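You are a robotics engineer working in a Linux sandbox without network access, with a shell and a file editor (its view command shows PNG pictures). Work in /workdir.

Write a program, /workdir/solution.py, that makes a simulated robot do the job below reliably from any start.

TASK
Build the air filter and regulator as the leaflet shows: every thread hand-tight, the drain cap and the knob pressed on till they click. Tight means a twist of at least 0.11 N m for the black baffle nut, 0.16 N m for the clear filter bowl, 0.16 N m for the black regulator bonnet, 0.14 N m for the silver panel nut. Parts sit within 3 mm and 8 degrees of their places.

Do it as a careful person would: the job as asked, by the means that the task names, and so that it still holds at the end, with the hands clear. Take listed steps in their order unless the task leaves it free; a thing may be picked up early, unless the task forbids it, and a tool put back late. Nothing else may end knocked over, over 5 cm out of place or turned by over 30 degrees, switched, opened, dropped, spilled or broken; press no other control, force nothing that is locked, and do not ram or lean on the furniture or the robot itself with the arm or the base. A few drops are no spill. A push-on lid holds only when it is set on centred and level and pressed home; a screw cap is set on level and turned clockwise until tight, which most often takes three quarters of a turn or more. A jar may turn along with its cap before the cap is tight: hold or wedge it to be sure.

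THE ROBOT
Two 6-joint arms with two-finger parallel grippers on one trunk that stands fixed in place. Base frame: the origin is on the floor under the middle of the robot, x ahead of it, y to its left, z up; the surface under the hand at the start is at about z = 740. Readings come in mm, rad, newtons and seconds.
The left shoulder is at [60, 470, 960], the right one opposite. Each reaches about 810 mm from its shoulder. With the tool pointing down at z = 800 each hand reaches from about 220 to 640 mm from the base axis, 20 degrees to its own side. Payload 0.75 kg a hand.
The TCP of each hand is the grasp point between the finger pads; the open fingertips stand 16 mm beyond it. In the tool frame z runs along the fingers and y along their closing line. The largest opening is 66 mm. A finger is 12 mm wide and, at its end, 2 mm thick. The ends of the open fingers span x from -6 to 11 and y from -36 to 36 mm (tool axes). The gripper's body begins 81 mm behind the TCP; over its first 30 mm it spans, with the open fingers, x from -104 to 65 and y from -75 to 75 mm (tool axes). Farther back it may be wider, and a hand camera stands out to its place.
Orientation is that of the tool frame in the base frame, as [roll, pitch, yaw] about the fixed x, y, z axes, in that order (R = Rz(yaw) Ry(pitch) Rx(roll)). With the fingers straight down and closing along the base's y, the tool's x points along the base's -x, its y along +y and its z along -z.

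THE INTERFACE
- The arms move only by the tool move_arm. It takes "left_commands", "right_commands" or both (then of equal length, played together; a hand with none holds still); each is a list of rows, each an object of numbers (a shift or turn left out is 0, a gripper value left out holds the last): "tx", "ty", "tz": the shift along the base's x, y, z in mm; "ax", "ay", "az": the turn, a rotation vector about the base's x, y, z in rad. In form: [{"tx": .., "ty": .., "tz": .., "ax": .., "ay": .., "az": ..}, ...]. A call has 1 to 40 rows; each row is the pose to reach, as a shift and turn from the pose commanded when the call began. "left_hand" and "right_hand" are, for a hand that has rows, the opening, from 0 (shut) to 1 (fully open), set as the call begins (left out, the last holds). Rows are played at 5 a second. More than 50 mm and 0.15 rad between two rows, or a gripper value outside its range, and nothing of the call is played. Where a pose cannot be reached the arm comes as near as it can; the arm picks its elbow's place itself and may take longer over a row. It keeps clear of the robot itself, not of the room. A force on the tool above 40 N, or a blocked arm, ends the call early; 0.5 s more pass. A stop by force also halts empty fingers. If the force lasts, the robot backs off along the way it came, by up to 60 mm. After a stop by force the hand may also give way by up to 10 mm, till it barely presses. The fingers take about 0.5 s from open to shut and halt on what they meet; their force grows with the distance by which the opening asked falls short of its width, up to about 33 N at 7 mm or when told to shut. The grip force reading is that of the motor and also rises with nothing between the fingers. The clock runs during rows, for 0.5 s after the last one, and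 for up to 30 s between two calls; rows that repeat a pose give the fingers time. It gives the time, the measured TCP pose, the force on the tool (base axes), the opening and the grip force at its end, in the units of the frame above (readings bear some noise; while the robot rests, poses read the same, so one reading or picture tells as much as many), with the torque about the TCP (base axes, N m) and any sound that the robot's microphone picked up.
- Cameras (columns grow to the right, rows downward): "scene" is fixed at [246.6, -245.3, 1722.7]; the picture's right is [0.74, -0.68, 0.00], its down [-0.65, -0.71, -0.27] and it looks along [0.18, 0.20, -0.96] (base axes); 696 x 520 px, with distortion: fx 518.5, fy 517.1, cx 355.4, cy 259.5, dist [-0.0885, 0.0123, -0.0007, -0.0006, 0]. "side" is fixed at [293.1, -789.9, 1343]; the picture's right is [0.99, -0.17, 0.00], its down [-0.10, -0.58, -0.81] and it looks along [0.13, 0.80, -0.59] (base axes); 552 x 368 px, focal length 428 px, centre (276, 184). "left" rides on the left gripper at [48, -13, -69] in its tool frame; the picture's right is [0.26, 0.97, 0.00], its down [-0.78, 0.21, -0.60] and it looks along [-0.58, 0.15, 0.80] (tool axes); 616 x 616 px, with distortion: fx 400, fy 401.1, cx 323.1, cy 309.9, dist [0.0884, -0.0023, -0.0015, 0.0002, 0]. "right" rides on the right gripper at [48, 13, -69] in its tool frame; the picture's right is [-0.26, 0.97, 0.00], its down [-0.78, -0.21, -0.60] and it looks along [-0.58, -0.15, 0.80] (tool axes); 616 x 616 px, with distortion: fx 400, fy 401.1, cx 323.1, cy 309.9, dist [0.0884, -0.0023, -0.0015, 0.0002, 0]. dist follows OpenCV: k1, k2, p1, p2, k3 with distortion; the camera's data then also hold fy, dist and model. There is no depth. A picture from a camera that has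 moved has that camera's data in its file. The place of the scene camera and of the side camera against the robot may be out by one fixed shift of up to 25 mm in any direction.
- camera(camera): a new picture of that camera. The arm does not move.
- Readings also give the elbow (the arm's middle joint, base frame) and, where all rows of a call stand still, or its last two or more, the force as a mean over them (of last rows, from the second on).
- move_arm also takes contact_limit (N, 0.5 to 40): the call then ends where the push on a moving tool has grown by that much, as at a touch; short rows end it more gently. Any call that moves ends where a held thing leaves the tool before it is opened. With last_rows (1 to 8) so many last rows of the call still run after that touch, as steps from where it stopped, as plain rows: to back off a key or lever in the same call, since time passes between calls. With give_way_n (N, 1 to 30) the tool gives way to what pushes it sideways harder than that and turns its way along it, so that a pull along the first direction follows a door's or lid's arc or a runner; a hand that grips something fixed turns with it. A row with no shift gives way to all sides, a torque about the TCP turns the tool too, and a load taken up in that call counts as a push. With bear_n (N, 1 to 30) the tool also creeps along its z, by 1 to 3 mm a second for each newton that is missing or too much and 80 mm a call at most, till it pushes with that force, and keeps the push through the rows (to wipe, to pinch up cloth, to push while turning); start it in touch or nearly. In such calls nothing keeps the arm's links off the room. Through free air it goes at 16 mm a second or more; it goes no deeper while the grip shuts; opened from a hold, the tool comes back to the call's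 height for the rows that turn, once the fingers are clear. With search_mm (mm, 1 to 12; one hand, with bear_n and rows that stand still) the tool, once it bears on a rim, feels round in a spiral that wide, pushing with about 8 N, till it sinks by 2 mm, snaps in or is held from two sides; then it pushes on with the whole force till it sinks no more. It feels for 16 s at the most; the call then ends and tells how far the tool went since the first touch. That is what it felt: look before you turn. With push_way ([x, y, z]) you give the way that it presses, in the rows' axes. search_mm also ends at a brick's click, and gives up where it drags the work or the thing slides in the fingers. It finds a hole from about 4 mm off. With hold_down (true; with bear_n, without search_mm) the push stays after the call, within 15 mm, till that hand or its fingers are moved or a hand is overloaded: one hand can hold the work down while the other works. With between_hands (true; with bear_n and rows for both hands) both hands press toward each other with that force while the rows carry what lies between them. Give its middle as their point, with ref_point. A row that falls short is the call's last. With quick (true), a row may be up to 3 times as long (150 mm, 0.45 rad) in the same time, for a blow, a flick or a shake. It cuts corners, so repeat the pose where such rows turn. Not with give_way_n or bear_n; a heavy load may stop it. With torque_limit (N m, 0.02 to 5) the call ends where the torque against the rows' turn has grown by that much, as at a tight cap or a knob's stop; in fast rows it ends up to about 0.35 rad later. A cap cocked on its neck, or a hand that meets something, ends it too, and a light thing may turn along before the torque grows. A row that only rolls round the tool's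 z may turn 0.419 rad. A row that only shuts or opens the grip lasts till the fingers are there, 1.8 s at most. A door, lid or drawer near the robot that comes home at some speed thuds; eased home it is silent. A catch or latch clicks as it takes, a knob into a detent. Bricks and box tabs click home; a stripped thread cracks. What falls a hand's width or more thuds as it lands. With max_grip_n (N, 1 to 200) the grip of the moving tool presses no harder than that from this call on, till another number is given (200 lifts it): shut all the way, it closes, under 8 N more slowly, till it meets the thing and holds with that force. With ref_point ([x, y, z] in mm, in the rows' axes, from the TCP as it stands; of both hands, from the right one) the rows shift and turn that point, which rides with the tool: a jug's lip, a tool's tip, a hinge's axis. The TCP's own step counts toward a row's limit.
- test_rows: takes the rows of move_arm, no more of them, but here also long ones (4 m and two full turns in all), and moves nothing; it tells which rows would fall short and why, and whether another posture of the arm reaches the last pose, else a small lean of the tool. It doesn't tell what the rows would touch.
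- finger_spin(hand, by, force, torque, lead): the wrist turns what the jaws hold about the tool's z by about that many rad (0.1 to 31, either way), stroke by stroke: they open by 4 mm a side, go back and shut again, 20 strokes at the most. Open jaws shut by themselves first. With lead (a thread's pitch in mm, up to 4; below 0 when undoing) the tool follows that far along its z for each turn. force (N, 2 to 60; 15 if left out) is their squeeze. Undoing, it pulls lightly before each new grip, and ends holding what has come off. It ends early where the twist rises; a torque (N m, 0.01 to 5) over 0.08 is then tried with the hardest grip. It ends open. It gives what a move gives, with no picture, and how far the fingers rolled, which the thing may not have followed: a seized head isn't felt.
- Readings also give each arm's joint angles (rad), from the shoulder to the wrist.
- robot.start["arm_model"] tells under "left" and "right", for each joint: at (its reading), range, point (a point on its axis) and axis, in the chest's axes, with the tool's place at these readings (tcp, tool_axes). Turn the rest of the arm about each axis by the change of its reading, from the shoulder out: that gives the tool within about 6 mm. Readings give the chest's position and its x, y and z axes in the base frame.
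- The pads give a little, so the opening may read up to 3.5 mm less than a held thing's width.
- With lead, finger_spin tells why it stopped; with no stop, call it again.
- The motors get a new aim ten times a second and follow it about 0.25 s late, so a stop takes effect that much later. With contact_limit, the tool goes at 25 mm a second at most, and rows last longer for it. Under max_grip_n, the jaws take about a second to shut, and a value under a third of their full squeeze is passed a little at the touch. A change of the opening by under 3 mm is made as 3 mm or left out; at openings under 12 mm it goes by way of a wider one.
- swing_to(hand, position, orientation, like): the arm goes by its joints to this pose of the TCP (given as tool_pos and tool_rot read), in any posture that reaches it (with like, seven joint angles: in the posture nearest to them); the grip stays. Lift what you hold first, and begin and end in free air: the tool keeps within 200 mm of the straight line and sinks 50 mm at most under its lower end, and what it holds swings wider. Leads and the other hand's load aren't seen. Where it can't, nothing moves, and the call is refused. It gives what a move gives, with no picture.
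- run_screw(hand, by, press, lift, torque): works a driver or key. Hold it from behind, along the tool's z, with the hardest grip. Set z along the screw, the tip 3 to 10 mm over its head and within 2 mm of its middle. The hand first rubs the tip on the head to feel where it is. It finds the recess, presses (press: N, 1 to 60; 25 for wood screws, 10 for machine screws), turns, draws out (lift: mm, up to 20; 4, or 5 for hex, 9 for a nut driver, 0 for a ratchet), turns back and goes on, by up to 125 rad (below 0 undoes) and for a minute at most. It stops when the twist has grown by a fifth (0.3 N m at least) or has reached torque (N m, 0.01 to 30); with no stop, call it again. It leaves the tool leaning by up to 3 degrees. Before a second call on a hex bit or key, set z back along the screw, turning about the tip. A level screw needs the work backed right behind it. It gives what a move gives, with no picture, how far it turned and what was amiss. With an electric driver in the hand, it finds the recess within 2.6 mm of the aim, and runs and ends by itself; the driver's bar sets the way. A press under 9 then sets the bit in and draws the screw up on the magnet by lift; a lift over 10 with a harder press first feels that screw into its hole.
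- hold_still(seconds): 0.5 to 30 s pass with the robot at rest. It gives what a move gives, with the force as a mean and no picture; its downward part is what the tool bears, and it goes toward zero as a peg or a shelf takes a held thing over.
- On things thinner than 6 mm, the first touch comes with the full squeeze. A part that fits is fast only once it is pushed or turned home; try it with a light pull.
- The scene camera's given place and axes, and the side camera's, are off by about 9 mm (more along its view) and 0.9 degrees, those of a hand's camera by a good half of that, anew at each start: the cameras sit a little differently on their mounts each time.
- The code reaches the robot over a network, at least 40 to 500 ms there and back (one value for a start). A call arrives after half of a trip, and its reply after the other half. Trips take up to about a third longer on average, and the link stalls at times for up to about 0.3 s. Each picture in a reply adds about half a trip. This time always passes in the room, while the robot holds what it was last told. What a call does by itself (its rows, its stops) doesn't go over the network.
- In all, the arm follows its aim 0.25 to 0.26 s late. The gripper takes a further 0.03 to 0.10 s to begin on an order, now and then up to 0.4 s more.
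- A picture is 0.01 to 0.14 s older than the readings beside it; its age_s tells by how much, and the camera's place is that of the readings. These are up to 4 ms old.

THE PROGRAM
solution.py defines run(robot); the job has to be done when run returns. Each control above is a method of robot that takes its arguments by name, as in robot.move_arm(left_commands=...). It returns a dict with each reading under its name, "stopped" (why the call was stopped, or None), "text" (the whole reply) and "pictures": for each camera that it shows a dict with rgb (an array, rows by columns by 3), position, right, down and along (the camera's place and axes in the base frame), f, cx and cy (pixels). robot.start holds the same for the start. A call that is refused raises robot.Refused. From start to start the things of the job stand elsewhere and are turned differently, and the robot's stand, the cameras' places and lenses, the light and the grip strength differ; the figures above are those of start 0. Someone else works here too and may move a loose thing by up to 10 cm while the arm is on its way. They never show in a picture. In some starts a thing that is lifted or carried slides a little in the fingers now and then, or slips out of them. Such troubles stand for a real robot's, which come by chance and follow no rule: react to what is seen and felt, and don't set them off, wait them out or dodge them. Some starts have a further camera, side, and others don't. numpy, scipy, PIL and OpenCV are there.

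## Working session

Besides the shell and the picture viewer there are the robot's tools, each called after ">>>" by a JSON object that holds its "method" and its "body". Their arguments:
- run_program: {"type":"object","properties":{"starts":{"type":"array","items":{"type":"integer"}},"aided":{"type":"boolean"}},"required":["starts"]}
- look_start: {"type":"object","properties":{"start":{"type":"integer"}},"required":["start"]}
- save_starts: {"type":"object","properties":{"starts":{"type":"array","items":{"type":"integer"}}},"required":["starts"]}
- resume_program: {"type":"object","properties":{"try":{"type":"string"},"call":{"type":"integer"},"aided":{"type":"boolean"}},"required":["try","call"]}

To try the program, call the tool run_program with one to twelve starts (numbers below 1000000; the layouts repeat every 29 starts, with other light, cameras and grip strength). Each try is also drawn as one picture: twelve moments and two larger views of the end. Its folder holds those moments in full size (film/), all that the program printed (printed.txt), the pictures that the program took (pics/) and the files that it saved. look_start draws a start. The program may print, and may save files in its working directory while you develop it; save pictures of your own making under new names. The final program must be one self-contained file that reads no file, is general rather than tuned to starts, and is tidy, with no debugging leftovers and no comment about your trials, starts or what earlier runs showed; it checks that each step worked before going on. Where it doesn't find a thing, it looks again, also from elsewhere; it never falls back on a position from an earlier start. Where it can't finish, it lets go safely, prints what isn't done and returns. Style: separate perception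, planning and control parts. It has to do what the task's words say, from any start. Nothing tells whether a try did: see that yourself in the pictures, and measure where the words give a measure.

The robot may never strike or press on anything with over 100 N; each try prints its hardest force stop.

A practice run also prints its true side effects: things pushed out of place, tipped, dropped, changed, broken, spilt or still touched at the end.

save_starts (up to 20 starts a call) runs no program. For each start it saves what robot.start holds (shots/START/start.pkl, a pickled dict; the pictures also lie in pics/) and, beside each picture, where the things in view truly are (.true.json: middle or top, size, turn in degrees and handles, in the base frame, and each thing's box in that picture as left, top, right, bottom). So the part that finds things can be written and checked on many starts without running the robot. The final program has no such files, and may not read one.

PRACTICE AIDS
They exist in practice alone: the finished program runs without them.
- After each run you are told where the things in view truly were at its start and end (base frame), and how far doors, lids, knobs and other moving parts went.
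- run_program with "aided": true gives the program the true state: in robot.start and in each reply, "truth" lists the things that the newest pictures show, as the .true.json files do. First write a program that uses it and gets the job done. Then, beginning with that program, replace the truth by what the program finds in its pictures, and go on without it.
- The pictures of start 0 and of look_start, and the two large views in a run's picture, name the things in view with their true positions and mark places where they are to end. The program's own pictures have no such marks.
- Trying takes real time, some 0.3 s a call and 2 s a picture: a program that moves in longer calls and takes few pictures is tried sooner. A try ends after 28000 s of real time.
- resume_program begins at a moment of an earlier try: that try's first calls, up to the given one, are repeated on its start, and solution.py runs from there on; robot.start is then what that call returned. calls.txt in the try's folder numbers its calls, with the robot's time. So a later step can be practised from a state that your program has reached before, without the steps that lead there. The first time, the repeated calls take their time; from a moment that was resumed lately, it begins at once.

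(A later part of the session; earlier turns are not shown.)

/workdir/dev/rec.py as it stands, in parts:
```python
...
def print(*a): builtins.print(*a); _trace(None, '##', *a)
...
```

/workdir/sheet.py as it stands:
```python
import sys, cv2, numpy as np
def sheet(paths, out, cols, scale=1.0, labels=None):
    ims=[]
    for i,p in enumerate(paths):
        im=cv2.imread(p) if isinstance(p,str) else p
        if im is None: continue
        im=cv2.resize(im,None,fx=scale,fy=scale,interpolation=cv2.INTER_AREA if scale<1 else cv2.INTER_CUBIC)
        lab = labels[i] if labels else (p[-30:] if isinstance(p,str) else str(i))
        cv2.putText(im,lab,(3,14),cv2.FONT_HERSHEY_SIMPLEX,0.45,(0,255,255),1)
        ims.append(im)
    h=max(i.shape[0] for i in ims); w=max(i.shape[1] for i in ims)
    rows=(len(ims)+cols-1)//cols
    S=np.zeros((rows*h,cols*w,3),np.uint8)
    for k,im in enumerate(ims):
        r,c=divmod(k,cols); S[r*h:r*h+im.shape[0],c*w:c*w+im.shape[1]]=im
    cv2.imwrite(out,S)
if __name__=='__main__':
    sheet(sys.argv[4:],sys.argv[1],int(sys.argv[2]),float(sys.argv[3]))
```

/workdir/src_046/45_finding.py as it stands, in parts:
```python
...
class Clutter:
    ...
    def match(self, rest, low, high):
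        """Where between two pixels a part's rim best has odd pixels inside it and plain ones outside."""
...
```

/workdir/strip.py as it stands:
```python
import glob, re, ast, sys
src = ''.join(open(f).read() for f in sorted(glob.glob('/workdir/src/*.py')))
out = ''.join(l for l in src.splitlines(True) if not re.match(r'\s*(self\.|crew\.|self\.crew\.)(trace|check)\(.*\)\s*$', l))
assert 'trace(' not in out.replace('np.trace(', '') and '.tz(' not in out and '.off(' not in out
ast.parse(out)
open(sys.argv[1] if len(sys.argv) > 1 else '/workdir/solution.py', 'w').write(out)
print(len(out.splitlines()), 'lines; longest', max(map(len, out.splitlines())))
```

View /workdir/v/a.png

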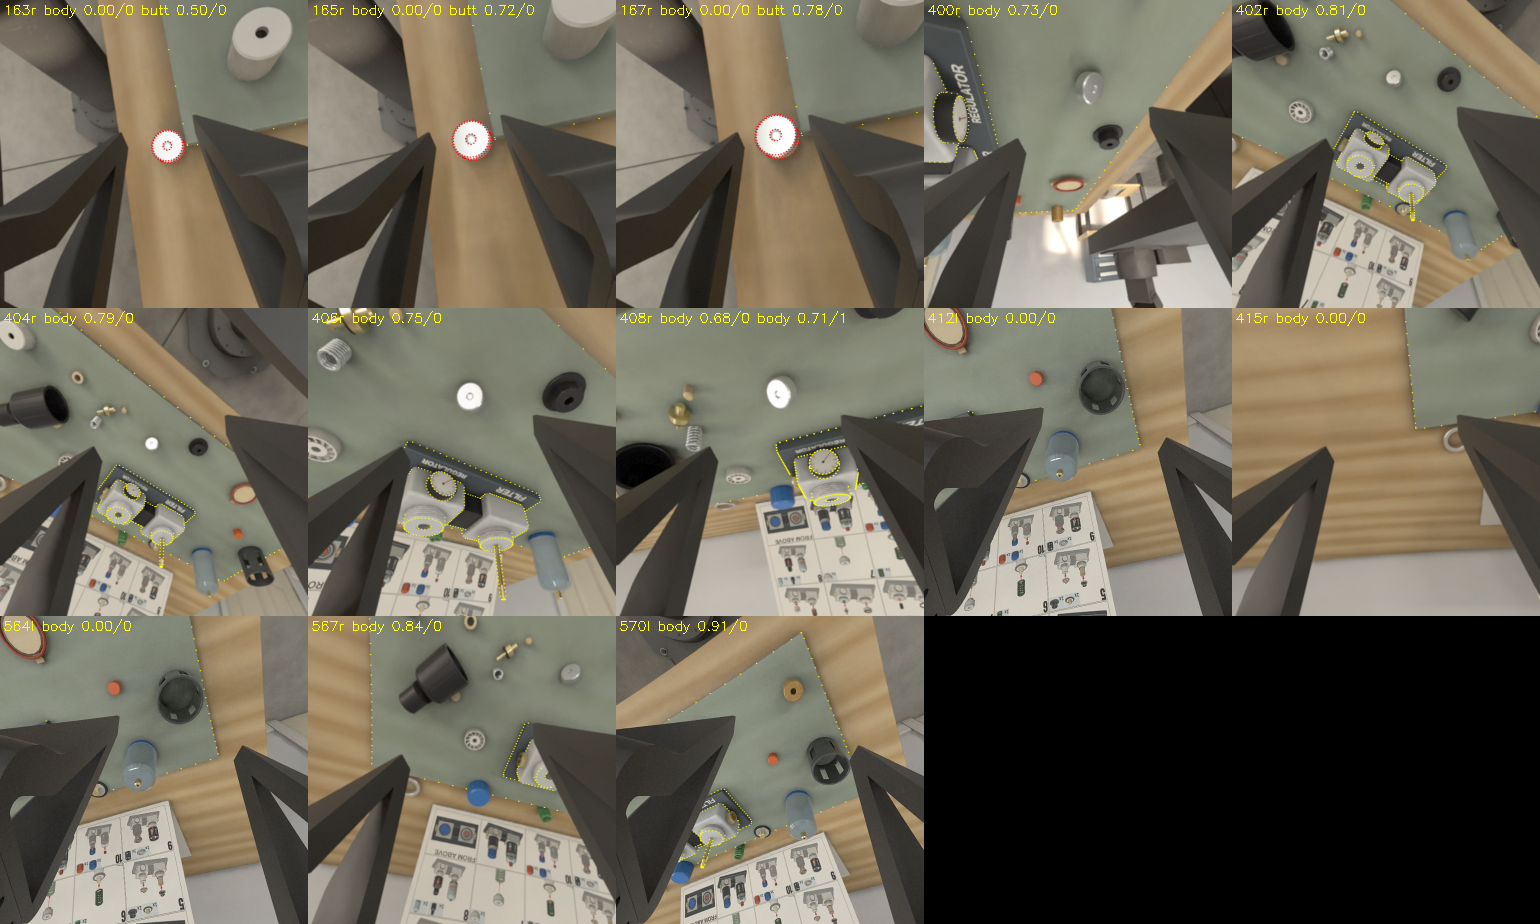

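```bash
cd /workdir && sed -n 70,110p lib.py; python3 - <<'E'
import glob,re,numpy as np
for f in sorted(glob.glob('/workdir/runs/04[0126]*/trace.txt')):
    last=None;ctx=''
    for l in open(f):
        m=re.match(r'(\d+)  miss \w+ \[(.*)\]',l)
        if not m: last=None; ctx=l.strip()[:70]; continue
        v=np.array([float(x) for x in m.group(2).split()])[:3]
        if last is not None and np.linalg.norm(v-last)<0.8 and np.linalg.norm(v)>2.2: print(f.split('/')[3],l.strip(),'|',ctx)
        last=v
E
```

```text
    return V
class _L:
    def __init__(s,**k): vars(s).update(k)
def view_scene(v,s=None):
    sc=Scene(start(0)); sc.mat.put(None,v.get('mat',v['body']),0); sc.body.put(sc.mat,inverse(sc.mat.pose)@v['body'],0)
    for h,m in sc.hands.items():
        t,o=v['tools'][h]; m.tool.put(None,t,0); m.tool.shapes=finger_shapes(round(o,1))
        if h==v['hand']: m.camera.put(None,v['camera'],0)
    return sc
def scene_of(d,unknown=()):
    """the scene as believed at a camera call (after its body fit)"""
    f=d['fits'][0]; h=d['k']['camera']
    ok=f['name']=='body' and f['support'] and f['support']>.6
    cam=f['body']@inverse(f['pose']) if ok else f['camera']; fix=cam@inverse(f['camera'])
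    sc=view_scene(dict(hand=h,camera=cam,body=f['body'],mat=f.get('mat',f['body']),tools={k:((fix if k==h else np.eye(4))@t,o) for k,(t,o) in f['tools'].items()}))
    for i,(p,T) in enumerate(zip(sc.parts,f['parts'])):
        if T is not None and i not in unknown: p.lies(sc.body,inverse(f['body'])@T.astype(float),np.ones(6)*.01)
    return sc
def joint_log(L):
    """per move: n, hand, aims [rows+1,6], angles before, after, call"""
    out=[]; cmd={}; prev={}
    for d in L:
        r,k=d['r'],d['k']
        if d['f']=='swing_to': cmd[k['hand']]=frame(k['position'],Rotation.from_euler('xyz',k['orientation']).as_matrix())
        if d['f']=='move_arm':
            for h in HANDS:
                if h+'_commands' not in k or h not in cmd: continue
                if r['stopped'] or 'out of reach' in r['text']: del cmd[h]; continue
                R=np.array([list(x.values()) for x in k[h+'_commands']]); A=joints_for(h,np.array([cmd[h]]+[nudged(cmd[h],x) for x in R])); cmd[h]=nudged(cmd[h],R[-1])
                out.append((d['n'],h,A,prev.get(h),joints_for(h,read_pose(r,h)),d))
        if 'left_tool_pos' in r: prev={h:joints_for(h,read_pose(r,h)) for h in HANDS}
    return out
def hand_of(f): return f.get('hand') or min(HANDS,key=lambda h:np.linalg.norm(apply(f['tools'][h][0],[48,0,-69])-f['camera'][:3,3]))
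def mat_colours(L):
    M={}
    for d in L[:14]:
        if d['f']=='camera' and d['k']['camera']!='scene' and d['k']['camera'] not in M: M[d['k']['camera']]=Clutter(scene_of(d),d['k']['camera'],picof(d)).mat_colour
    return M
def pair_scene(L,n,M):
    """scene and pictures of the two camera calls ending at n"""
    D={d['n']:d for d in L}; F=D[n]['fits']; f=F[-1]
040_start10 115  miss right [ 0.7  1.1  1.9  0.2 -0.2  0.1] | 105 carry red bowl seal True 6.9 right h3/w3/r10 t50 s0 c0 [-144.9   8
040_start10 116  miss right [ 0.8  1.3  1.9  0.2 -0.3  0.2] | 105 carry red bowl seal True 6.9 right h3/w3/r10 t50 s0 c0 [-144.9   8
040_start10 117  miss right [ 0.3  1.6  1.9  0.1 -0.2  0.2] | 105 carry red bowl seal True 6.9 right h3/w3/r10 t50 s0 c0 [-144.9   8
040_start10 665  miss right [ 2.  -0.7  0.7 -0.1 -0.3 -0.1] | 657 carry black regulator bonnet False 4.4 right h40/w52/r14 t60 s320 
040_start10 919  miss right [ 2.6  0.2  3.7  0.2 -0.8  0.1] | 907 carry silver panel nut True 3.0 right h6/w46/r14 t35 s30 c0 [ 191.
040_start11 112  miss right [ 0.3  1.2  2.3  0.2 -0.2  0. ] | 101 carry red bowl seal True 6.7 right h3/w3/r10 t50 s20 c0 [-144.9   
040_start11 113  miss right [ 0.4  1.1  2.3  0.1 -0.3  0.2] | 101 carry red bowl seal True 6.7 right h3/w3/r10 t50 s20 c0 [-144.9   
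040_start16 150  miss right [-1.2 -1.2 -1.9 -0.3  0.2  0. ] | 141 CHECK on1
040_start19 127  miss right [ 1.3  1.5  2.4  0.2 -0.  -0.5] | 116 carry red bowl seal True 6.8 right h3/w3/r10 t50 s70 c0 [-144.7   
040_start19 1061  miss right [ 0.7  0.7  2.3 -0.  -0.1  0. ] | 1050 CHECK on14
040_start2 133  miss right [ 1.6  0.2  1.9  0.3 -0.2 -0.2] | 121 carry red bowl seal True 6.7 right h3/w3/r10 t50 s30 c0 [-144.7   
040_start24 95  miss right [-0.1  0.7  2.3  0.4  0.2 -0.5] | 85 carry red bowl seal True 7.0 right h3/w3/r10 t50 s0 c0 [-145.    87
040_start24 96  miss right [ 0.3  0.7  2.1  0.1 -0.6  0.2] | 85 carry red bowl seal True 7.0 right h3/w3/r10 t50 s0 c0 [-145.    87
040_start27 119  miss right [-0.7  0.6  2.   0.4  0.1 -0.1] | 107 carry red bowl seal True 6.9 right h3/w3/r10 t50 s20 c0 [-144.6   
040_start27 224  miss left [-1.4  0.8 -1.7  0.3  0.1  0. ] | 222 held 1 [-0.7  0.  -0.4 -0.  -1.1  0. ]
040_start27 225  miss left [-1.3  0.8 -1.6  0.3  0.1  0.1] | 222 held 1 [-0.7  0.  -0.4 -0.  -1.1  0. ]
040_start27 373  miss left [-1.2  1.  -2.5  0.4  0.2  0.1] | 363 carry black baffle nut True 2.3 left h11/w22/r14 t30 s320 c0 [-172
040_start27 957  miss right [ 2.   0.6  2.8  0.1 -0.2 -0.3] | 947 carry silver panel nut True 3.1 right h6/w46/r14 t45 s20 c0 [ 121.
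040_start27 958  miss right [ 1.9  0.6  2.3  0.1 -0.2 -0.3] | 947 carry silver panel nut True 3.1 right h6/w46/r14 t45 s20 c0 [ 121.
040_start28 324  miss right [-0.5 -1.5 -1.7 -0.2  0.2  0.2] | 321 held 1 [-0.1 -0.  -0.  -0.1 -0.2  0.1]
040_start5 97  miss right [-0.1  1.1  2.4  0.2 -0.1  0.1] | 87 carry red bowl seal True 6.8 right h3/w3/r10 t50 s70 c0 [-144.8   8
040_start5 98  miss right [-0.1  1.1  2.4  0.2 -0.1  0.1] | 87 carry red bowl seal True 6.8 right h3/w3/r10 t50 s70 c0 [-144.8   8
040_start5 99  miss right [-0.1  1.2  2.4  0.2 -0.2  0.1] | 87 carry red bowl seal True 6.8 right h3/w3/r10 t50 s70 c0 [-144.8   8
040_start5 826  miss left [-1.3 -0.4 -2.1 -0.3  0.1 -0.4] | 821 stroke left h52/w50/r14 t40 s10 c0 17
040_start5 942  miss right [ 1.4  0.7  3.7  0.1 -0.8  0.2] | 936 stroke right h4/w46/r14 t35 s100 c0 18
041_start45 1020  miss right [ 0.8  0.8  3.   0.1 -0.2  0.1] | 1014 turn 16 3.8 [6.0, 7.0, 5.0] 45.3
041_start59 94  miss right [ 0.7  1.1  2.   0.4  0.1 -0.3] | 83 carry red bowl seal True 6.8 right h3/w3/r10 t50 s40 c0 [-144.5   8
041_start59 95  miss right [ 0.9  0.9  1.9  0.3 -0.1 -0.1] | 83 carry red bowl seal True 6.8 right h3/w3/r10 t50 s40 c0 [-144.5   8
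041_start63 110  miss right [ 0.2  1.   2.3  0.  -0.3  0.4] | 100 carry red bowl seal True 6.7 right h3/w3/r10 t50 s70 c0 [-144.9   
041_start63 111  miss right [ 0.   1.1  2.2  0.1 -0.2  0.3] | 100 carry red bowl seal True 6.7 right h3/w3/r10 t50 s70 c0 [-144.9   
041_start63 211  miss left [ 0.9 -1.9  1.  -0.2 -0.2  0.2] | 201 carry white swirl vane True 3.0 left h6/w33/r14 t30 s320 c0 [-144.
041_start63 313  miss left [-1.  -0.7 -2.6  0.   0.4  0.2] | 309 held 1 [ 0.4  0.1 -0.2 -0.1 -0.1  0. ]
041_start63 659  miss right [-0.9  0.3 -2.4  0.2  0.1 -0. ] | 648 carry steel spring button False 2.2 right h11/w22/r14 t5 s30 c0 [ 
041_start63 1150  miss left [ 0.2 -0.5  3.8 -0.2  0.  -0. ] | 1148 held 1 [ 0.2  0.  -0.9 -0.4 -0.2  0.2]
041_start65 87  miss right [ 0.1  2.   2.2  0.3 -0.3  0.4] | 77 carry red bowl seal True 6.7 right h3/w3/r10 t50 s30 c0 [-144.4   8
041_start66 327  miss right [ 0.1 -0.6 -2.7 -0.1  0.  -0.2] | 317 carry black diaphragm True 1.8 right h8/w14/r14 t15 s30 c0 [-75.9 
041_start66 329  miss right [-0.9 -1.1 -1.8 -0.3  0.1  0.1] | 317 carry black diaphragm True 1.8 right h8/w14/r14 t15 s30 c0 [-75.9 
041_start66 750  miss left [-1.7  0.2 -2.4 -0.4  0.4  0.3] | 739 carry clear filter bowl True 2.9 left h58/w50/r14 t40 s310 c0 [ 50
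041_start70 79  miss right [ 1.3  1.1  2.3  0.4  0.1 -0.4] | 68 carry red bowl seal True 6.7 right h3/w3/r10 t50 s70 c0 [-145.2   8
041_start72 83  miss right [0.  1.  2.2 0.2 0.  0.3] | 72 carry red bowl seal True 6.8 right h3/w3/r10 t50 s70 c0 [-144.5   8
041_start72 84  miss right [ 0.   1.   2.2  0.3 -0.   0.3] | 72 carry red bowl seal True 6.8 right h3/w3/r10 t50 s70 c0 [-144.5   8
041_start81 78  miss right [ 0.3  1.   2.2  0.2 -0.3  0.1] | 68 carry red bowl seal True 6.8 right h3/w3/r10 t50 s0 c0 [-145.    86
041_start81 79  miss right [ 0.3  1.   2.2  0.2 -0.3  0.1] | 68 carry red bowl seal True 6.8 right h3/w3/r10 t50 s0 c0 [-145.    86
041_start81 233  miss left [-0.9  0.3 -3.3  0.1  0.2 -0. ] | 231 held 1 [ 0.3  0.1 -0.5  0.2 -0.1 -0.1]
041_start83 112  miss right [ 1.2  1.4  2.3  0.2 -0.2 -0.2] | 102 carry red bowl seal True 6.8 right h3/w3/r10 t50 s60 c0 [-144.7   
042_start60 203  miss right [ 1.1  1.1  2.4  0.5 -0.5 -0. ] | 193 carry red bowl seal True 6.7 right h3/w3/r10 t50 s30 c0 [-144.6   
042_start60 204  miss right [ 1.5  1.   2.3  0.5 -0.5 -0.1] | 193 carry red bowl seal True 6.7 right h3/w3/r10 t50 s30 c0 [-144.6   
042_start60 205  miss right [ 0.8  0.7  2.2  0.2 -0.4  0.1] | 193 carry red bowl seal True 6.7 right h3/w3/r10 t50 s30 c0 [-144.6   
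042_start60 206  miss right [ 0.8  0.5  2.2  0.2 -0.4  0. ] | 193 carry red bowl seal True 6.7 right h3/w3/r10 t50 s30 c0 [-144.6   
042_start60 231  miss right [-0.6  1.2  1.9  0.3 -0.  -0. ] | 221 carry red bowl seal True 7.1 right h3/w3/r10 t50 s80 c0 [-146.1   
042_start60 232  miss right [-0.6  1.2  1.9  0.3  0.1  0. ] | 221 carry red bowl seal True 7.1 right h3/w3/r10 t50 s80 c0 [-146.1   
042_start67 118  miss right [0.5 1.4 2.3 0.2 0.  0.1] | 108 carry red bowl seal True 6.7 right h3/w3/r10 t50 s20 c0 [-144.9   
042_start67 119  miss right [ 0.6  1.4  2.2  0.2 -0.1 -0. ] | 108 carry red bowl seal True 6.7 right h3/w3/r10 t50 s20 c0 [-144.9   
042_start67 120  miss right [ 1.   1.5  2.3  0.3 -0.1 -0.1] | 108 carry red bowl seal True 6.7 right h3/w3/r10 t50 s20 c0 [-144.9   
042_start67 121  miss right [ 0.7  1.4  2.4  0.1 -0.1 -0. ] | 108 carry red bowl seal True 6.7 right h3/w3/r10 t50 s20 c0 [-144.9   
042_start67 122  miss right [ 1.   1.3  2.4  0.2 -0.2 -0. ] | 108 carry red bowl seal True 6.7 right h3/w3/r10 t50 s20 c0 [-144.9   
042_start67 386  miss left [-0.4 -1.5  1.8 -0.1  0.1 -0.1] | 379 stroke left h9/w22/r14 t35 s20 c0 20
042_start67 1096  miss left [-1.1  1.1 -2.5  0.3  0.3  0. ] | 1085 carry black bowl guard True 2.3 left h54/w57/r14 t25 s320 c0 [-26
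042_start73 81  miss right [-1.4  0.3 -2.4 -0.4  0.2  0.2] | 79 held 1 [ 0.1  0.1 -1.1  1.2  2.4 -0.3]
042_start73 118  miss right [ 1.   1.4  2.   0.1 -0.4  0.5] | 107 carry red bowl seal True 6.8 right h3/w3/r10 t50 s20 c0 [-144.8   
042_start73 120  miss right [ 0.   1.1  2.3 -0.1 -0.3  0.3] | 107 carry red bowl seal True 6.8 right h3/w3/r10 t50 s20 c0 [-144.8   
042_start74 58  miss right [ 0.5  0.1  2.7  0.1 -0.2  0.1] | 46 carry black diaphragm False 13.2 right h8/w14/r14 t-30 s80 c0 [ 94.
042_start74 59  miss right [ 0.5  0.2  2.7  0.1 -0.2  0.1] | 46 carry black diaphragm False 13.2 right h8/w14/r14 t-30 s80 c0 [ 94.
042_start74 60  miss right [ 0.6  0.3  2.5  0.1 -0.2 -0. ] | 46 carry black diaphragm False 13.2 right h8/w14/r14 t-30 s80 c0 [ 94.
042_start74 61  miss right [ 0.6  0.3  2.5  0.1 -0.2 -0. ] | 46 carry black diaphragm False 13.2 right h8/w14/r14 t-30 s80 c0 [ 94.
042_start74 106  miss right [ 1.9 -0.5  1.8  0.1 -0.4 -0.3] | 95 carry black diaphragm False 33.9 right h8/w14/r14 t-30 s80 c0 [ 95.
042_start74 171  miss right [ 0.2  0.1  2.2 -0.1 -0.2 -0. ] | 159 carry red bowl seal True 6.9 right h3/w3/r10 t50 s0 c0 [-145.1   8
042_start74 945  miss right [-1.4 -0.6 -2.1 -0.2  0.2 -0.1] | 940 turn 23.2 0.7 [2.0, 7.0, 1.0, 14.0, 57.0] 51.7
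042_start74 1000  miss left [ 1.5 -1.   2.3 -0.6  0.   0.5] | 991 carry clear filter bowl True 4.4 left h58/w50/r14 t50 s310 c0 [  5
042_start74 1001  miss left [ 1.5 -1.   2.3 -0.6  0.   0.5] | 991 carry clear filter bowl True 4.4 left h58/w50/r14 t50 s310 c0 [  5
042_start74 1002  miss left [ 1.3 -0.6  2.3 -0.5 -0.2  0.6] | 991 carry clear filter bowl True 4.4 left h58/w50/r14 t50 s310 c0 [  5
042_start74 1003  miss left [ 1.3 -0.7  2.3 -0.5 -0.2  0.5] | 991 carry clear filter bowl True 4.4 left h58/w50/r14 t50 s310 c0 [  5
042_start74 1004  miss left [ 1.2 -0.7  2.3 -0.4 -0.2  0.5] | 991 carry clear filter bowl True 4.4 left h58/w50/r14 t50 s310 c0 [  5
042_start74 1164  miss right [ 1.1  0.9  1.8  0.1 -0.2 -0. ] | 1157 stroke right h4/w46/r14 t10 s100 c0 20
042_start75 78  miss right [-0.2  0.9  2.  -0.   0.3  0. ] | 67 carry red bowl seal True 6.7 right h3/w3/r10 t50 s30 c0 [-145.1   8
042_start75 111  miss left [-0.4  0.6 -2.2  0.1 -0.  -0. ] | 100 CHECK on1
042_start76 80  miss right [ 0.4  1.4  2.2  0.3 -0.  -0.1] | 68 carry red bowl seal True 6.9 right h3/w3/r10 t50 s350 c0 [-145.    
042_start79 118  miss right [ 0.9  1.   2.2  0.3 -0.2  0.1] | 108 carry red bowl seal True 6.8 right h3/w3/r10 t50 s70 c0 [-144.9   
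042_start79 120  miss right [ 0.5  1.1  2.4  0.3 -0.3 -0.2] | 108 carry red bowl seal True 6.8 right h3/w3/r10 t50 s70 c0 [-144.9   
042_start79 121  miss right [ 0.2  1.5  2.3  0.5 -0.2  0.1] | 108 carry red bowl seal True 6.8 right h3/w3/r10 t50 s70 c0 [-144.9   
042_start84 82  miss right [ 1.3  1.1  2.4  0.3 -0.2 -0.1] | 72 carry red bowl seal True 6.9 right h3/w3/r10 t50 s90 c0 [-144.5   8
042_start84 83  miss right [ 0.9  1.   2.4  0.3 -0.2 -0.1] | 72 carry red bowl seal True 6.9 right h3/w3/r10 t50 s90 c0 [-144.5   8
042_start84 84  miss right [ 0.8  1.   2.4  0.4 -0.1 -0.1] | 72 carry red bowl seal True 6.9 right h3/w3/r10 t50 s90 c0 [-144.5   8
042_start84 901  miss right [-0.8 -0.3 -2.1 -0.3 -0.   0.2] | 895 turn 16 4.3 [5.0, 0.0, 9.0, 5.0, 1.0] 49.1
042_start84 1153  miss right [ 2.   0.7  1.4  0.2 -0.1 -0.1] | 1143 carry blue adjusting knob True 2.0 right h17/w42/r14 t25 s40 c0 [
042_start84 1154  miss right [ 2.   0.7  1.4  0.2 -0.1 -0.1] | 1143 carry blue adjusting knob True 2.0 right h17/w42/r14 t25 s40 c0 [
042_start85 113  miss right [-0.5  2.   2.1  0.6 -0.4  0.1] | 100 carry red bowl seal True 6.8 right h3/w3/r10 t50 s30 c0 [-145.    
042_start85 145  miss left [ 1.4 -1.   2.  -0.2 -0.1 -0. ] | 136 CHECK on1
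042_start85 209  miss right [ 0.8 -2.  -1.3 -0.3 -0.1  0.1] | 199 CHECK on1
046_start302 247  miss left [-0.1  1.2 -2.3  0.3  0.1 -0.1] | 235 carry steel spring button False 3.4 left h11/w22/r14 t-45 s180 c0 
046_start302 248  miss left [-0.1  1.  -2.1  0.3  0.1 -0.2] | 235 carry steel spring button False 3.4 left h11/w22/r14 t-45 s180 c0 
046_start310 169  miss right [ 0.7 -0.9  4.2  0.3 -1.1  0.7] | 159 carry steel spring button False 4.1 right h11/w22/r14 t-45 s180 c0
046_start310 170  miss right [ 0.7 -1.   4.2  0.3 -1.1  0.7] | 159 carry steel spring button False 4.1 right h11/w22/r14 t-45 s180 c0
046_start310 191  miss right [ 0.2  0.9  3.   0.3 -0.   0.2] | 181 carry steel spring button False 4.2 right h11/w22/r14 t-35 s180 c0
046_start310 192  miss right [ 0.3  0.6  2.9  0.5 -0.1  0.3] | 181 carry steel spring button False 4.2 right h11/w22/r14 t-35 s180 c0
046_start310 193  miss right [ 0.3  0.6  2.9  0.5 -0.1  0.3] | 181 carry steel spring button False 4.2 right h11/w22/r14 t-35 s180 c0
046_start310 194  miss right [ 0.3  0.6  2.9  0.5 -0.1  0.3] | 181 carry steel spring button False 4.2 right h11/w22/r14 t-35 s180 c0
046_start310 195  miss right [ 0.3  0.6  2.9  0.5 -0.1  0.2] | 181 carry steel spring button False 4.2 right h11/w22/r14 t-35 s180 c0
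046_start310 196  miss right [ 0.4  0.8  2.8  0.4 -0.1  0.2] | 181 carry steel spring button False 4.2 right h11/w22/r14 t-35 s180 c0
046_start310 312  miss left [ 0.1  0.9 -2.2  0.1  0.3  0.2] | 302 carry steel spring button False 3.3 left h11/w22/r14 t-45 s90 c0 [
```

```bash
cd /workdir && cat src/25_picture.py
```

```text
# =====================================================================================
# Perception: pictures, and fitting a shape's edges to them (poses in the camera's frame)
# =====================================================================================

class Picture:
    def __init__(self, data):
        self.rgb = np.asarray(data["rgb"])
        axes = np.array([data["right"], data["down"], data["along"]], float).T
        self.given_pose = frame(data["position"], Rotation.from_matrix(axes).as_matrix())
        self.focal = np.array([data["f"], data.get("fy", data["f"])], float)
        self.centre = np.array([data["cx"], data["cy"]], float)
        self.distortion = np.array(data.get("dist", np.zeros(5)), float)
        self.tones = cv2.GaussianBlur((self.rgb / np.float32(255)) ** np.float32(0.7), (0, 0), 0.7)
        self.edge_maps = {}

    def project(self, points):
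        depth = np.maximum(points[..., 2], 1e-3)
        x, y = points[..., 0] / depth, points[..., 1] / depth
        k1, k2, p1, p2, k3 = self.distortion
        r2 = np.minimum(x * x + y * y, 3.0)
        gain = 1 + r2 * (k1 + r2 * (k2 + r2 * k3))
        u = x * gain + 2 * p1 * x * y + p2 * (r2 + 2 * x * x)
        v = y * gain + p1 * (r2 + 2 * y * y) + 2 * p2 * x * y
        return np.stack([u, v], -1) * self.focal + self.centre

    def rays(self, pixels):
        flat = (np.asarray(pixels, float).reshape(-1, 1, 2) - self.centre) / self.focal
        flat = cv2.undistortPoints(flat, np.eye(3), self.distortion).reshape(-1, 2)
        return unit(np.c_[flat, np.ones(len(flat))])

    def contains(self, pixels, border=4):
        size = np.array(self.rgb.shape[1::-1])
        return ((pixels > border) & (pixels < size - 1 - border)).all(-1)

    @cached_property
    def colours(self):
        """Logarithms of red, green and blue."""
        return np.log(cv2.GaussianBlur(self.rgb.astype(np.float32), (0, 0), 0.8) + 6)

    def tones_at(self, pixels):
        pixels = pixels.astype(np.float32)
        return cv2.remap(self.tones, pixels[..., 0], pixels[..., 1], cv2.INTER_LINEAR,
                         borderMode=cv2.BORDER_REPLICATE)

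    def edge_map(self, blur):
        """For eight directions: how much each pixel's neighbourhood is like an edge across it."""
        if 0 not in self.edge_maps:
            gx = cv2.Sobel(self.tones, cv2.CV_32F, 1, 0, scale=1 / 8)
            gy = cv2.Sobel(self.tones, cv2.CV_32F, 0, 1, scale=1 / 8)
            xx, yy, xy = (gx * gx).sum(2), (gy * gy).sum(2), (gx * gy).sum(2)
            size = np.sqrt(xx + yy) + 1e-6
            ridge = (size / cv2.dilate(size, np.ones((3, 3), np.uint8))) ** 2
            strength = np.clip(size / 0.025 - 0.2, 0, 1) * ridge
            angles = np.arange(8) * np.pi / 4
            self.edge_maps[0] = [
                strength * (0.5 + (float(np.cos(a)) * (xx - yy) / 2 + float(np.sin(a)) * xy) / size ** 2) ** 4
                for a in angles]
        if blur not in self.edge_maps:
            window = np.ones((2 * (blur // 2) + 1,) * 2, np.uint8)
            self.edge_maps[blur] = np.array([
                cv2.GaussianBlur(cv2.dilate(layer, window), (0, 0), 0.6 * blur)
                for layer in self.edge_maps[0]])
        return self.edge_maps[blur]

    def edge_likeness(self, pixels, normals, blur):
        layers = self.edge_map(blur)
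        layer = np.rint(np.arctan2(normals[..., 1], normals[..., 0]) * 8 / np.pi).astype(int) % 8
        u = np.clip(np.rint(pixels[..., 0]).astype(int), 0, layers.shape[2] - 1)
        v = np.clip(np.rint(pixels[..., 1]).astype(int), 0, layers.shape[1] - 1)
        return layers[layer, v, u]

    def nearest_edges(self, pixels, normals, reach):
        """For each pixel, the offset along its normal to a near, clear edge, and how clear it is."""
        offsets = np.arange(-reach - 1, reach + 1.01, 0.5)
        line = pixels[:, None] + offsets[:, None] * normals[:, None]
        aside = 1.2 * normals[:, None, ::-1] * [-1, 1]
        tones = sum(self.tones_at(line + k * aside) for k in (-1, 0, 1)) / 3
        slope, offsets = np.linalg.norm(tones[:, 2:] - tones[:, :-2], axis=2), offsets[2:-2]
        before, here, after = slope[:, :-2], slope[:, 1:-1], slope[:, 2:]
        clearness = np.where((here > before) & (here >= after) & (here > 0.01), here / 0.06, 0)
        merit = np.minimum(clearness, 0.9 + 0.1 * clearness) * np.exp(-1.4 * (offsets / reach) ** 2)
        best = np.arange(len(pixels)), merit.argmax(1)
        bend = np.minimum(before[best] - 2 * here[best] + after[best], -1e-9)
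        refined = offsets[best[1]] + np.clip(0.25 * (before[best] - after[best]) / bend, -0.5, 0.5)
        return refined, np.minimum(clearness[best], 1)


@dataclass
class Sighting:
    """A fitted pose, with what the picture alone says about it."""
    pose: np.ndarray
    information: np.ndarray
    pull: np.ndarray
    samples: int
    support: float
    surprise: float

    @property
    def merit(self):
        return self.support - 0.004 * self.surprise

    def blurred(self, doubt):
        """The sighting with a doubt of its own, for what the fit may get wrong as a whole."""
        kept = np.linalg.inv(np.eye(6) + self.information @ doubt)
        return replace(self, information=kept @ self.information, pull=kept @ self.pull)


class EdgeFit:
    """Fits a body to a picture. The blockers are pairs of a shape and its pose."""

    FEWEST_SAMPLES = 14

    def __init__(self, picture, shapes, blockers=(), hides_itself=True, sample_gap=5.0):
        self.picture, self.shapes, self.hides_itself, self.sample_gap = picture, shapes, hides_itself, sample_gap
        self.blockers = [(shape, inverse(pose)) for shape, pose in blockers]

    def blocked(self, points):
        blocked = ~self.picture.contains(self.picture.project(points)) | (points[:, 2] < 20)
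        for shape, back in self.blockers:
            blocked[~blocked] = shape.hides(apply(back, points[~blocked]), back[:3, 3])
        return blocked

    def outline(self, pose):
        """The visible edges, in the body's own frame."""
        eye = inverse(pose)[:3, 3]
        gap = self.sample_gap * np.linalg.norm(eye) / self.picture.focal[0]
        outline = np.vstack([shape.outline(eye, gap) for shape in self.shapes])
        outline = outline[~self.blocked(apply(pose, outline[:, 0]))]
        for shape in self.shapes if self.hides_itself else ():
            outline = outline[~shape.hides(outline[:, 0] + 0.25 * outline[:, 2], eye)]
        return outline

    def colours(self, pose):
        """Colours of the visible surface of a turned body."""
        shape, = self.shapes
        points = apply(pose, shape.surface[~shape.hides(shape.surface, inverse(pose)[:3, 3])])
        columns, rows = np.rint(self.picture.project(points[~self.blocked(points)])).astype(int).T
        return self.picture.colours[rows, columns]

    def linearised(self, outline, pose):
        """The samples' pixels and normals, and how a step of the pose moves the pixels."""
        points, along, _ = moved_outline(pose, outline).transpose(1, 0, 2)
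        pixels = self.picture.project(points)
        by_shift = (self.picture.project(points[:, None] + 0.01 * np.eye(3)) - pixels[:, None]) / 0.01
        by_turn = np.cross((points - pose[:3, 3])[:, :, None], by_shift, axis=1)
        normals = unit(np.einsum("nkp,nk->np", by_shift, along))[:, ::-1] * [-1, 1]
        return pixels, normals, np.concatenate([by_shift, by_turn], 1)

    def guesses(self, outline, pose, root):
        """A few promising poses, from ever narrower clouds drawn within the doubt."""
        pixels, normals, motion = self.linearised(outline[::len(outline) // 160 + 1], pose)
        motion = np.einsum("nkp,kj->jnp", motion, root)
        across = (motion * normals).sum(2)
        sway = across @ across.T / len(pixels)
        reaches = np.sqrt(np.maximum(np.linalg.eigvalsh(sway), 0))
        blurs = [blur for blur in (6, 3, 1) if blur < reaches[-1] * 1.5]
        if not blurs:
            return []
        random = np.random.default_rng(0)
        count = int(np.clip(150 * np.prod(np.maximum(1.5 * reaches / blurs[0], 1)), 500, 12000))
        cloud = 1.3 * random.normal(size=(count, 6))
        for blur in np.repeat(blurs, 2):
            shifts = (cloud @ motion.reshape(6, -1)).reshape(len(cloud), -1, 2)
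            merit = (self.picture.edge_likeness(pixels + shifts, normals, blur).mean(1)
                     - 0.004 * np.square(cloud).sum(1))
            order, leaders = np.argsort(-merit)[:1000], []
            while len(order) and len(leaders) < 16:
                leaders.append(cloud[order[0]])
                apart = cloud[order] - leaders[-1]
                order = order[((apart @ sway) * apart).sum(1) > (1.5 * blur) ** 2]
            scatter = np.linalg.cholesky(np.linalg.inv(np.eye(6) * 2 + sway / (0.6 * blur) ** 2))
            cloud = np.vstack([leaders, np.repeat(leaders, 70, 0)
                               + random.normal(size=(70 * len(leaders), 6)) @ scatter.T])
        return [nudged(pose, root @ leader) for leader in leaders[:3]]

    def refine(self, pose, expected, root):
        for reach in (4, 4, 3, 3, 2, 2):
            if reach != 3:
                outline = self.outline(pose)
            if len(outline) < self.FEWEST_SAMPLES:
                return None
            pixels, normals, motion = self.linearised(outline, pose)
            offsets, clearness = self.picture.nearest_edges(pixels, normals, reach)
            rows = np.einsum("nkp,np->nk", motion, normals)
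            swell = np.sign((outline[:, 2] @ pose[:3, :3].T * rows[:, :3]).sum(1))
            rows = np.c_[rows, swell]
            weights = clearness / (1 + (4 * offsets / reach) ** 2) / (1.0 + len(rows) / 200)
            normal = rows.T @ (rows * weights[:, None]) + np.diag([0] * 6 + [1 / 0.25 ** 2])
            right = rows.T @ (weights * offsets)
            information = normal[:6, :6] - np.outer(normal[6, :6], normal[6, :6]) / normal[6, 6]
            pull = right[:6] - normal[6, :6] * right[6] / normal[6, 6]
            away = difference(pose, expected)
            whitened = np.linalg.solve(np.eye(6) + root.T @ information @ root,
                                       root.T @ (pull + information @ away))
            step = root @ whitened - away
            pose = nudged(pose, step)
        support = np.mean(np.minimum(2.5 * clearness, 1) * np.exp(-(offsets / 1.2) ** 2))
        return Sighting(pose, information, pull - information @ step, len(outline),
                        float(support), float(whitened @ whitened))

    def best(self, expected, doubt):
        """The best fit near the expected pose, or None where too little of the body shows."""
        values, vectors = np.linalg.eigh(doubt)
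        root = vectors * np.sqrt(np.maximum(values, 0))
        best, start = None, expected
        for narrowing in (1, 0.25):
            outline = self.outline(start)
            if len(outline) < self.FEWEST_SAMPLES:
                break
            guesses = [start] + self.guesses(outline, start, narrowing * root)
            fits = [self.refine(pose, expected, root) for pose in guesses]
            best = max(filter(None, fits + [best]), key=lambda fit: fit.merit, default=None)
            if best is None or np.linalg.norm(difference(best.pose, start)[:3]) < 10:
                break
            start = best.pose
        return best
```

```bash
cd /workdir && ls && wc -l src/* solution.py && python3 - /tmp/clean.py < strip.py; diff /tmp/clean.py solution.py && echo same
```

```text
dev
geo.py
lib.py
mk.sh
pics
runs
sheet.py
shots
solution.py
src
src_037
src_039
src_040
src_041
src_042
src_043
src_046
start0
strip.py
tr.sh
v
   105 src/00_head.py
    68 src/10_robot.py
   224 src/20_shapes.py
   218 src/25_picture.py
   155 src/30_belief.py
   172 src/35_catalog.py
   215 src/40_scene.py
   379 src/45_finding.py
   386 src/50_planning.py
   153 src/60_control.py
   130 src/65_search.py
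   231 src/70_handling.py
   153 src/80_job.py
  2573 solution.py
  5162 total
2573 lines; longest 120
same
```

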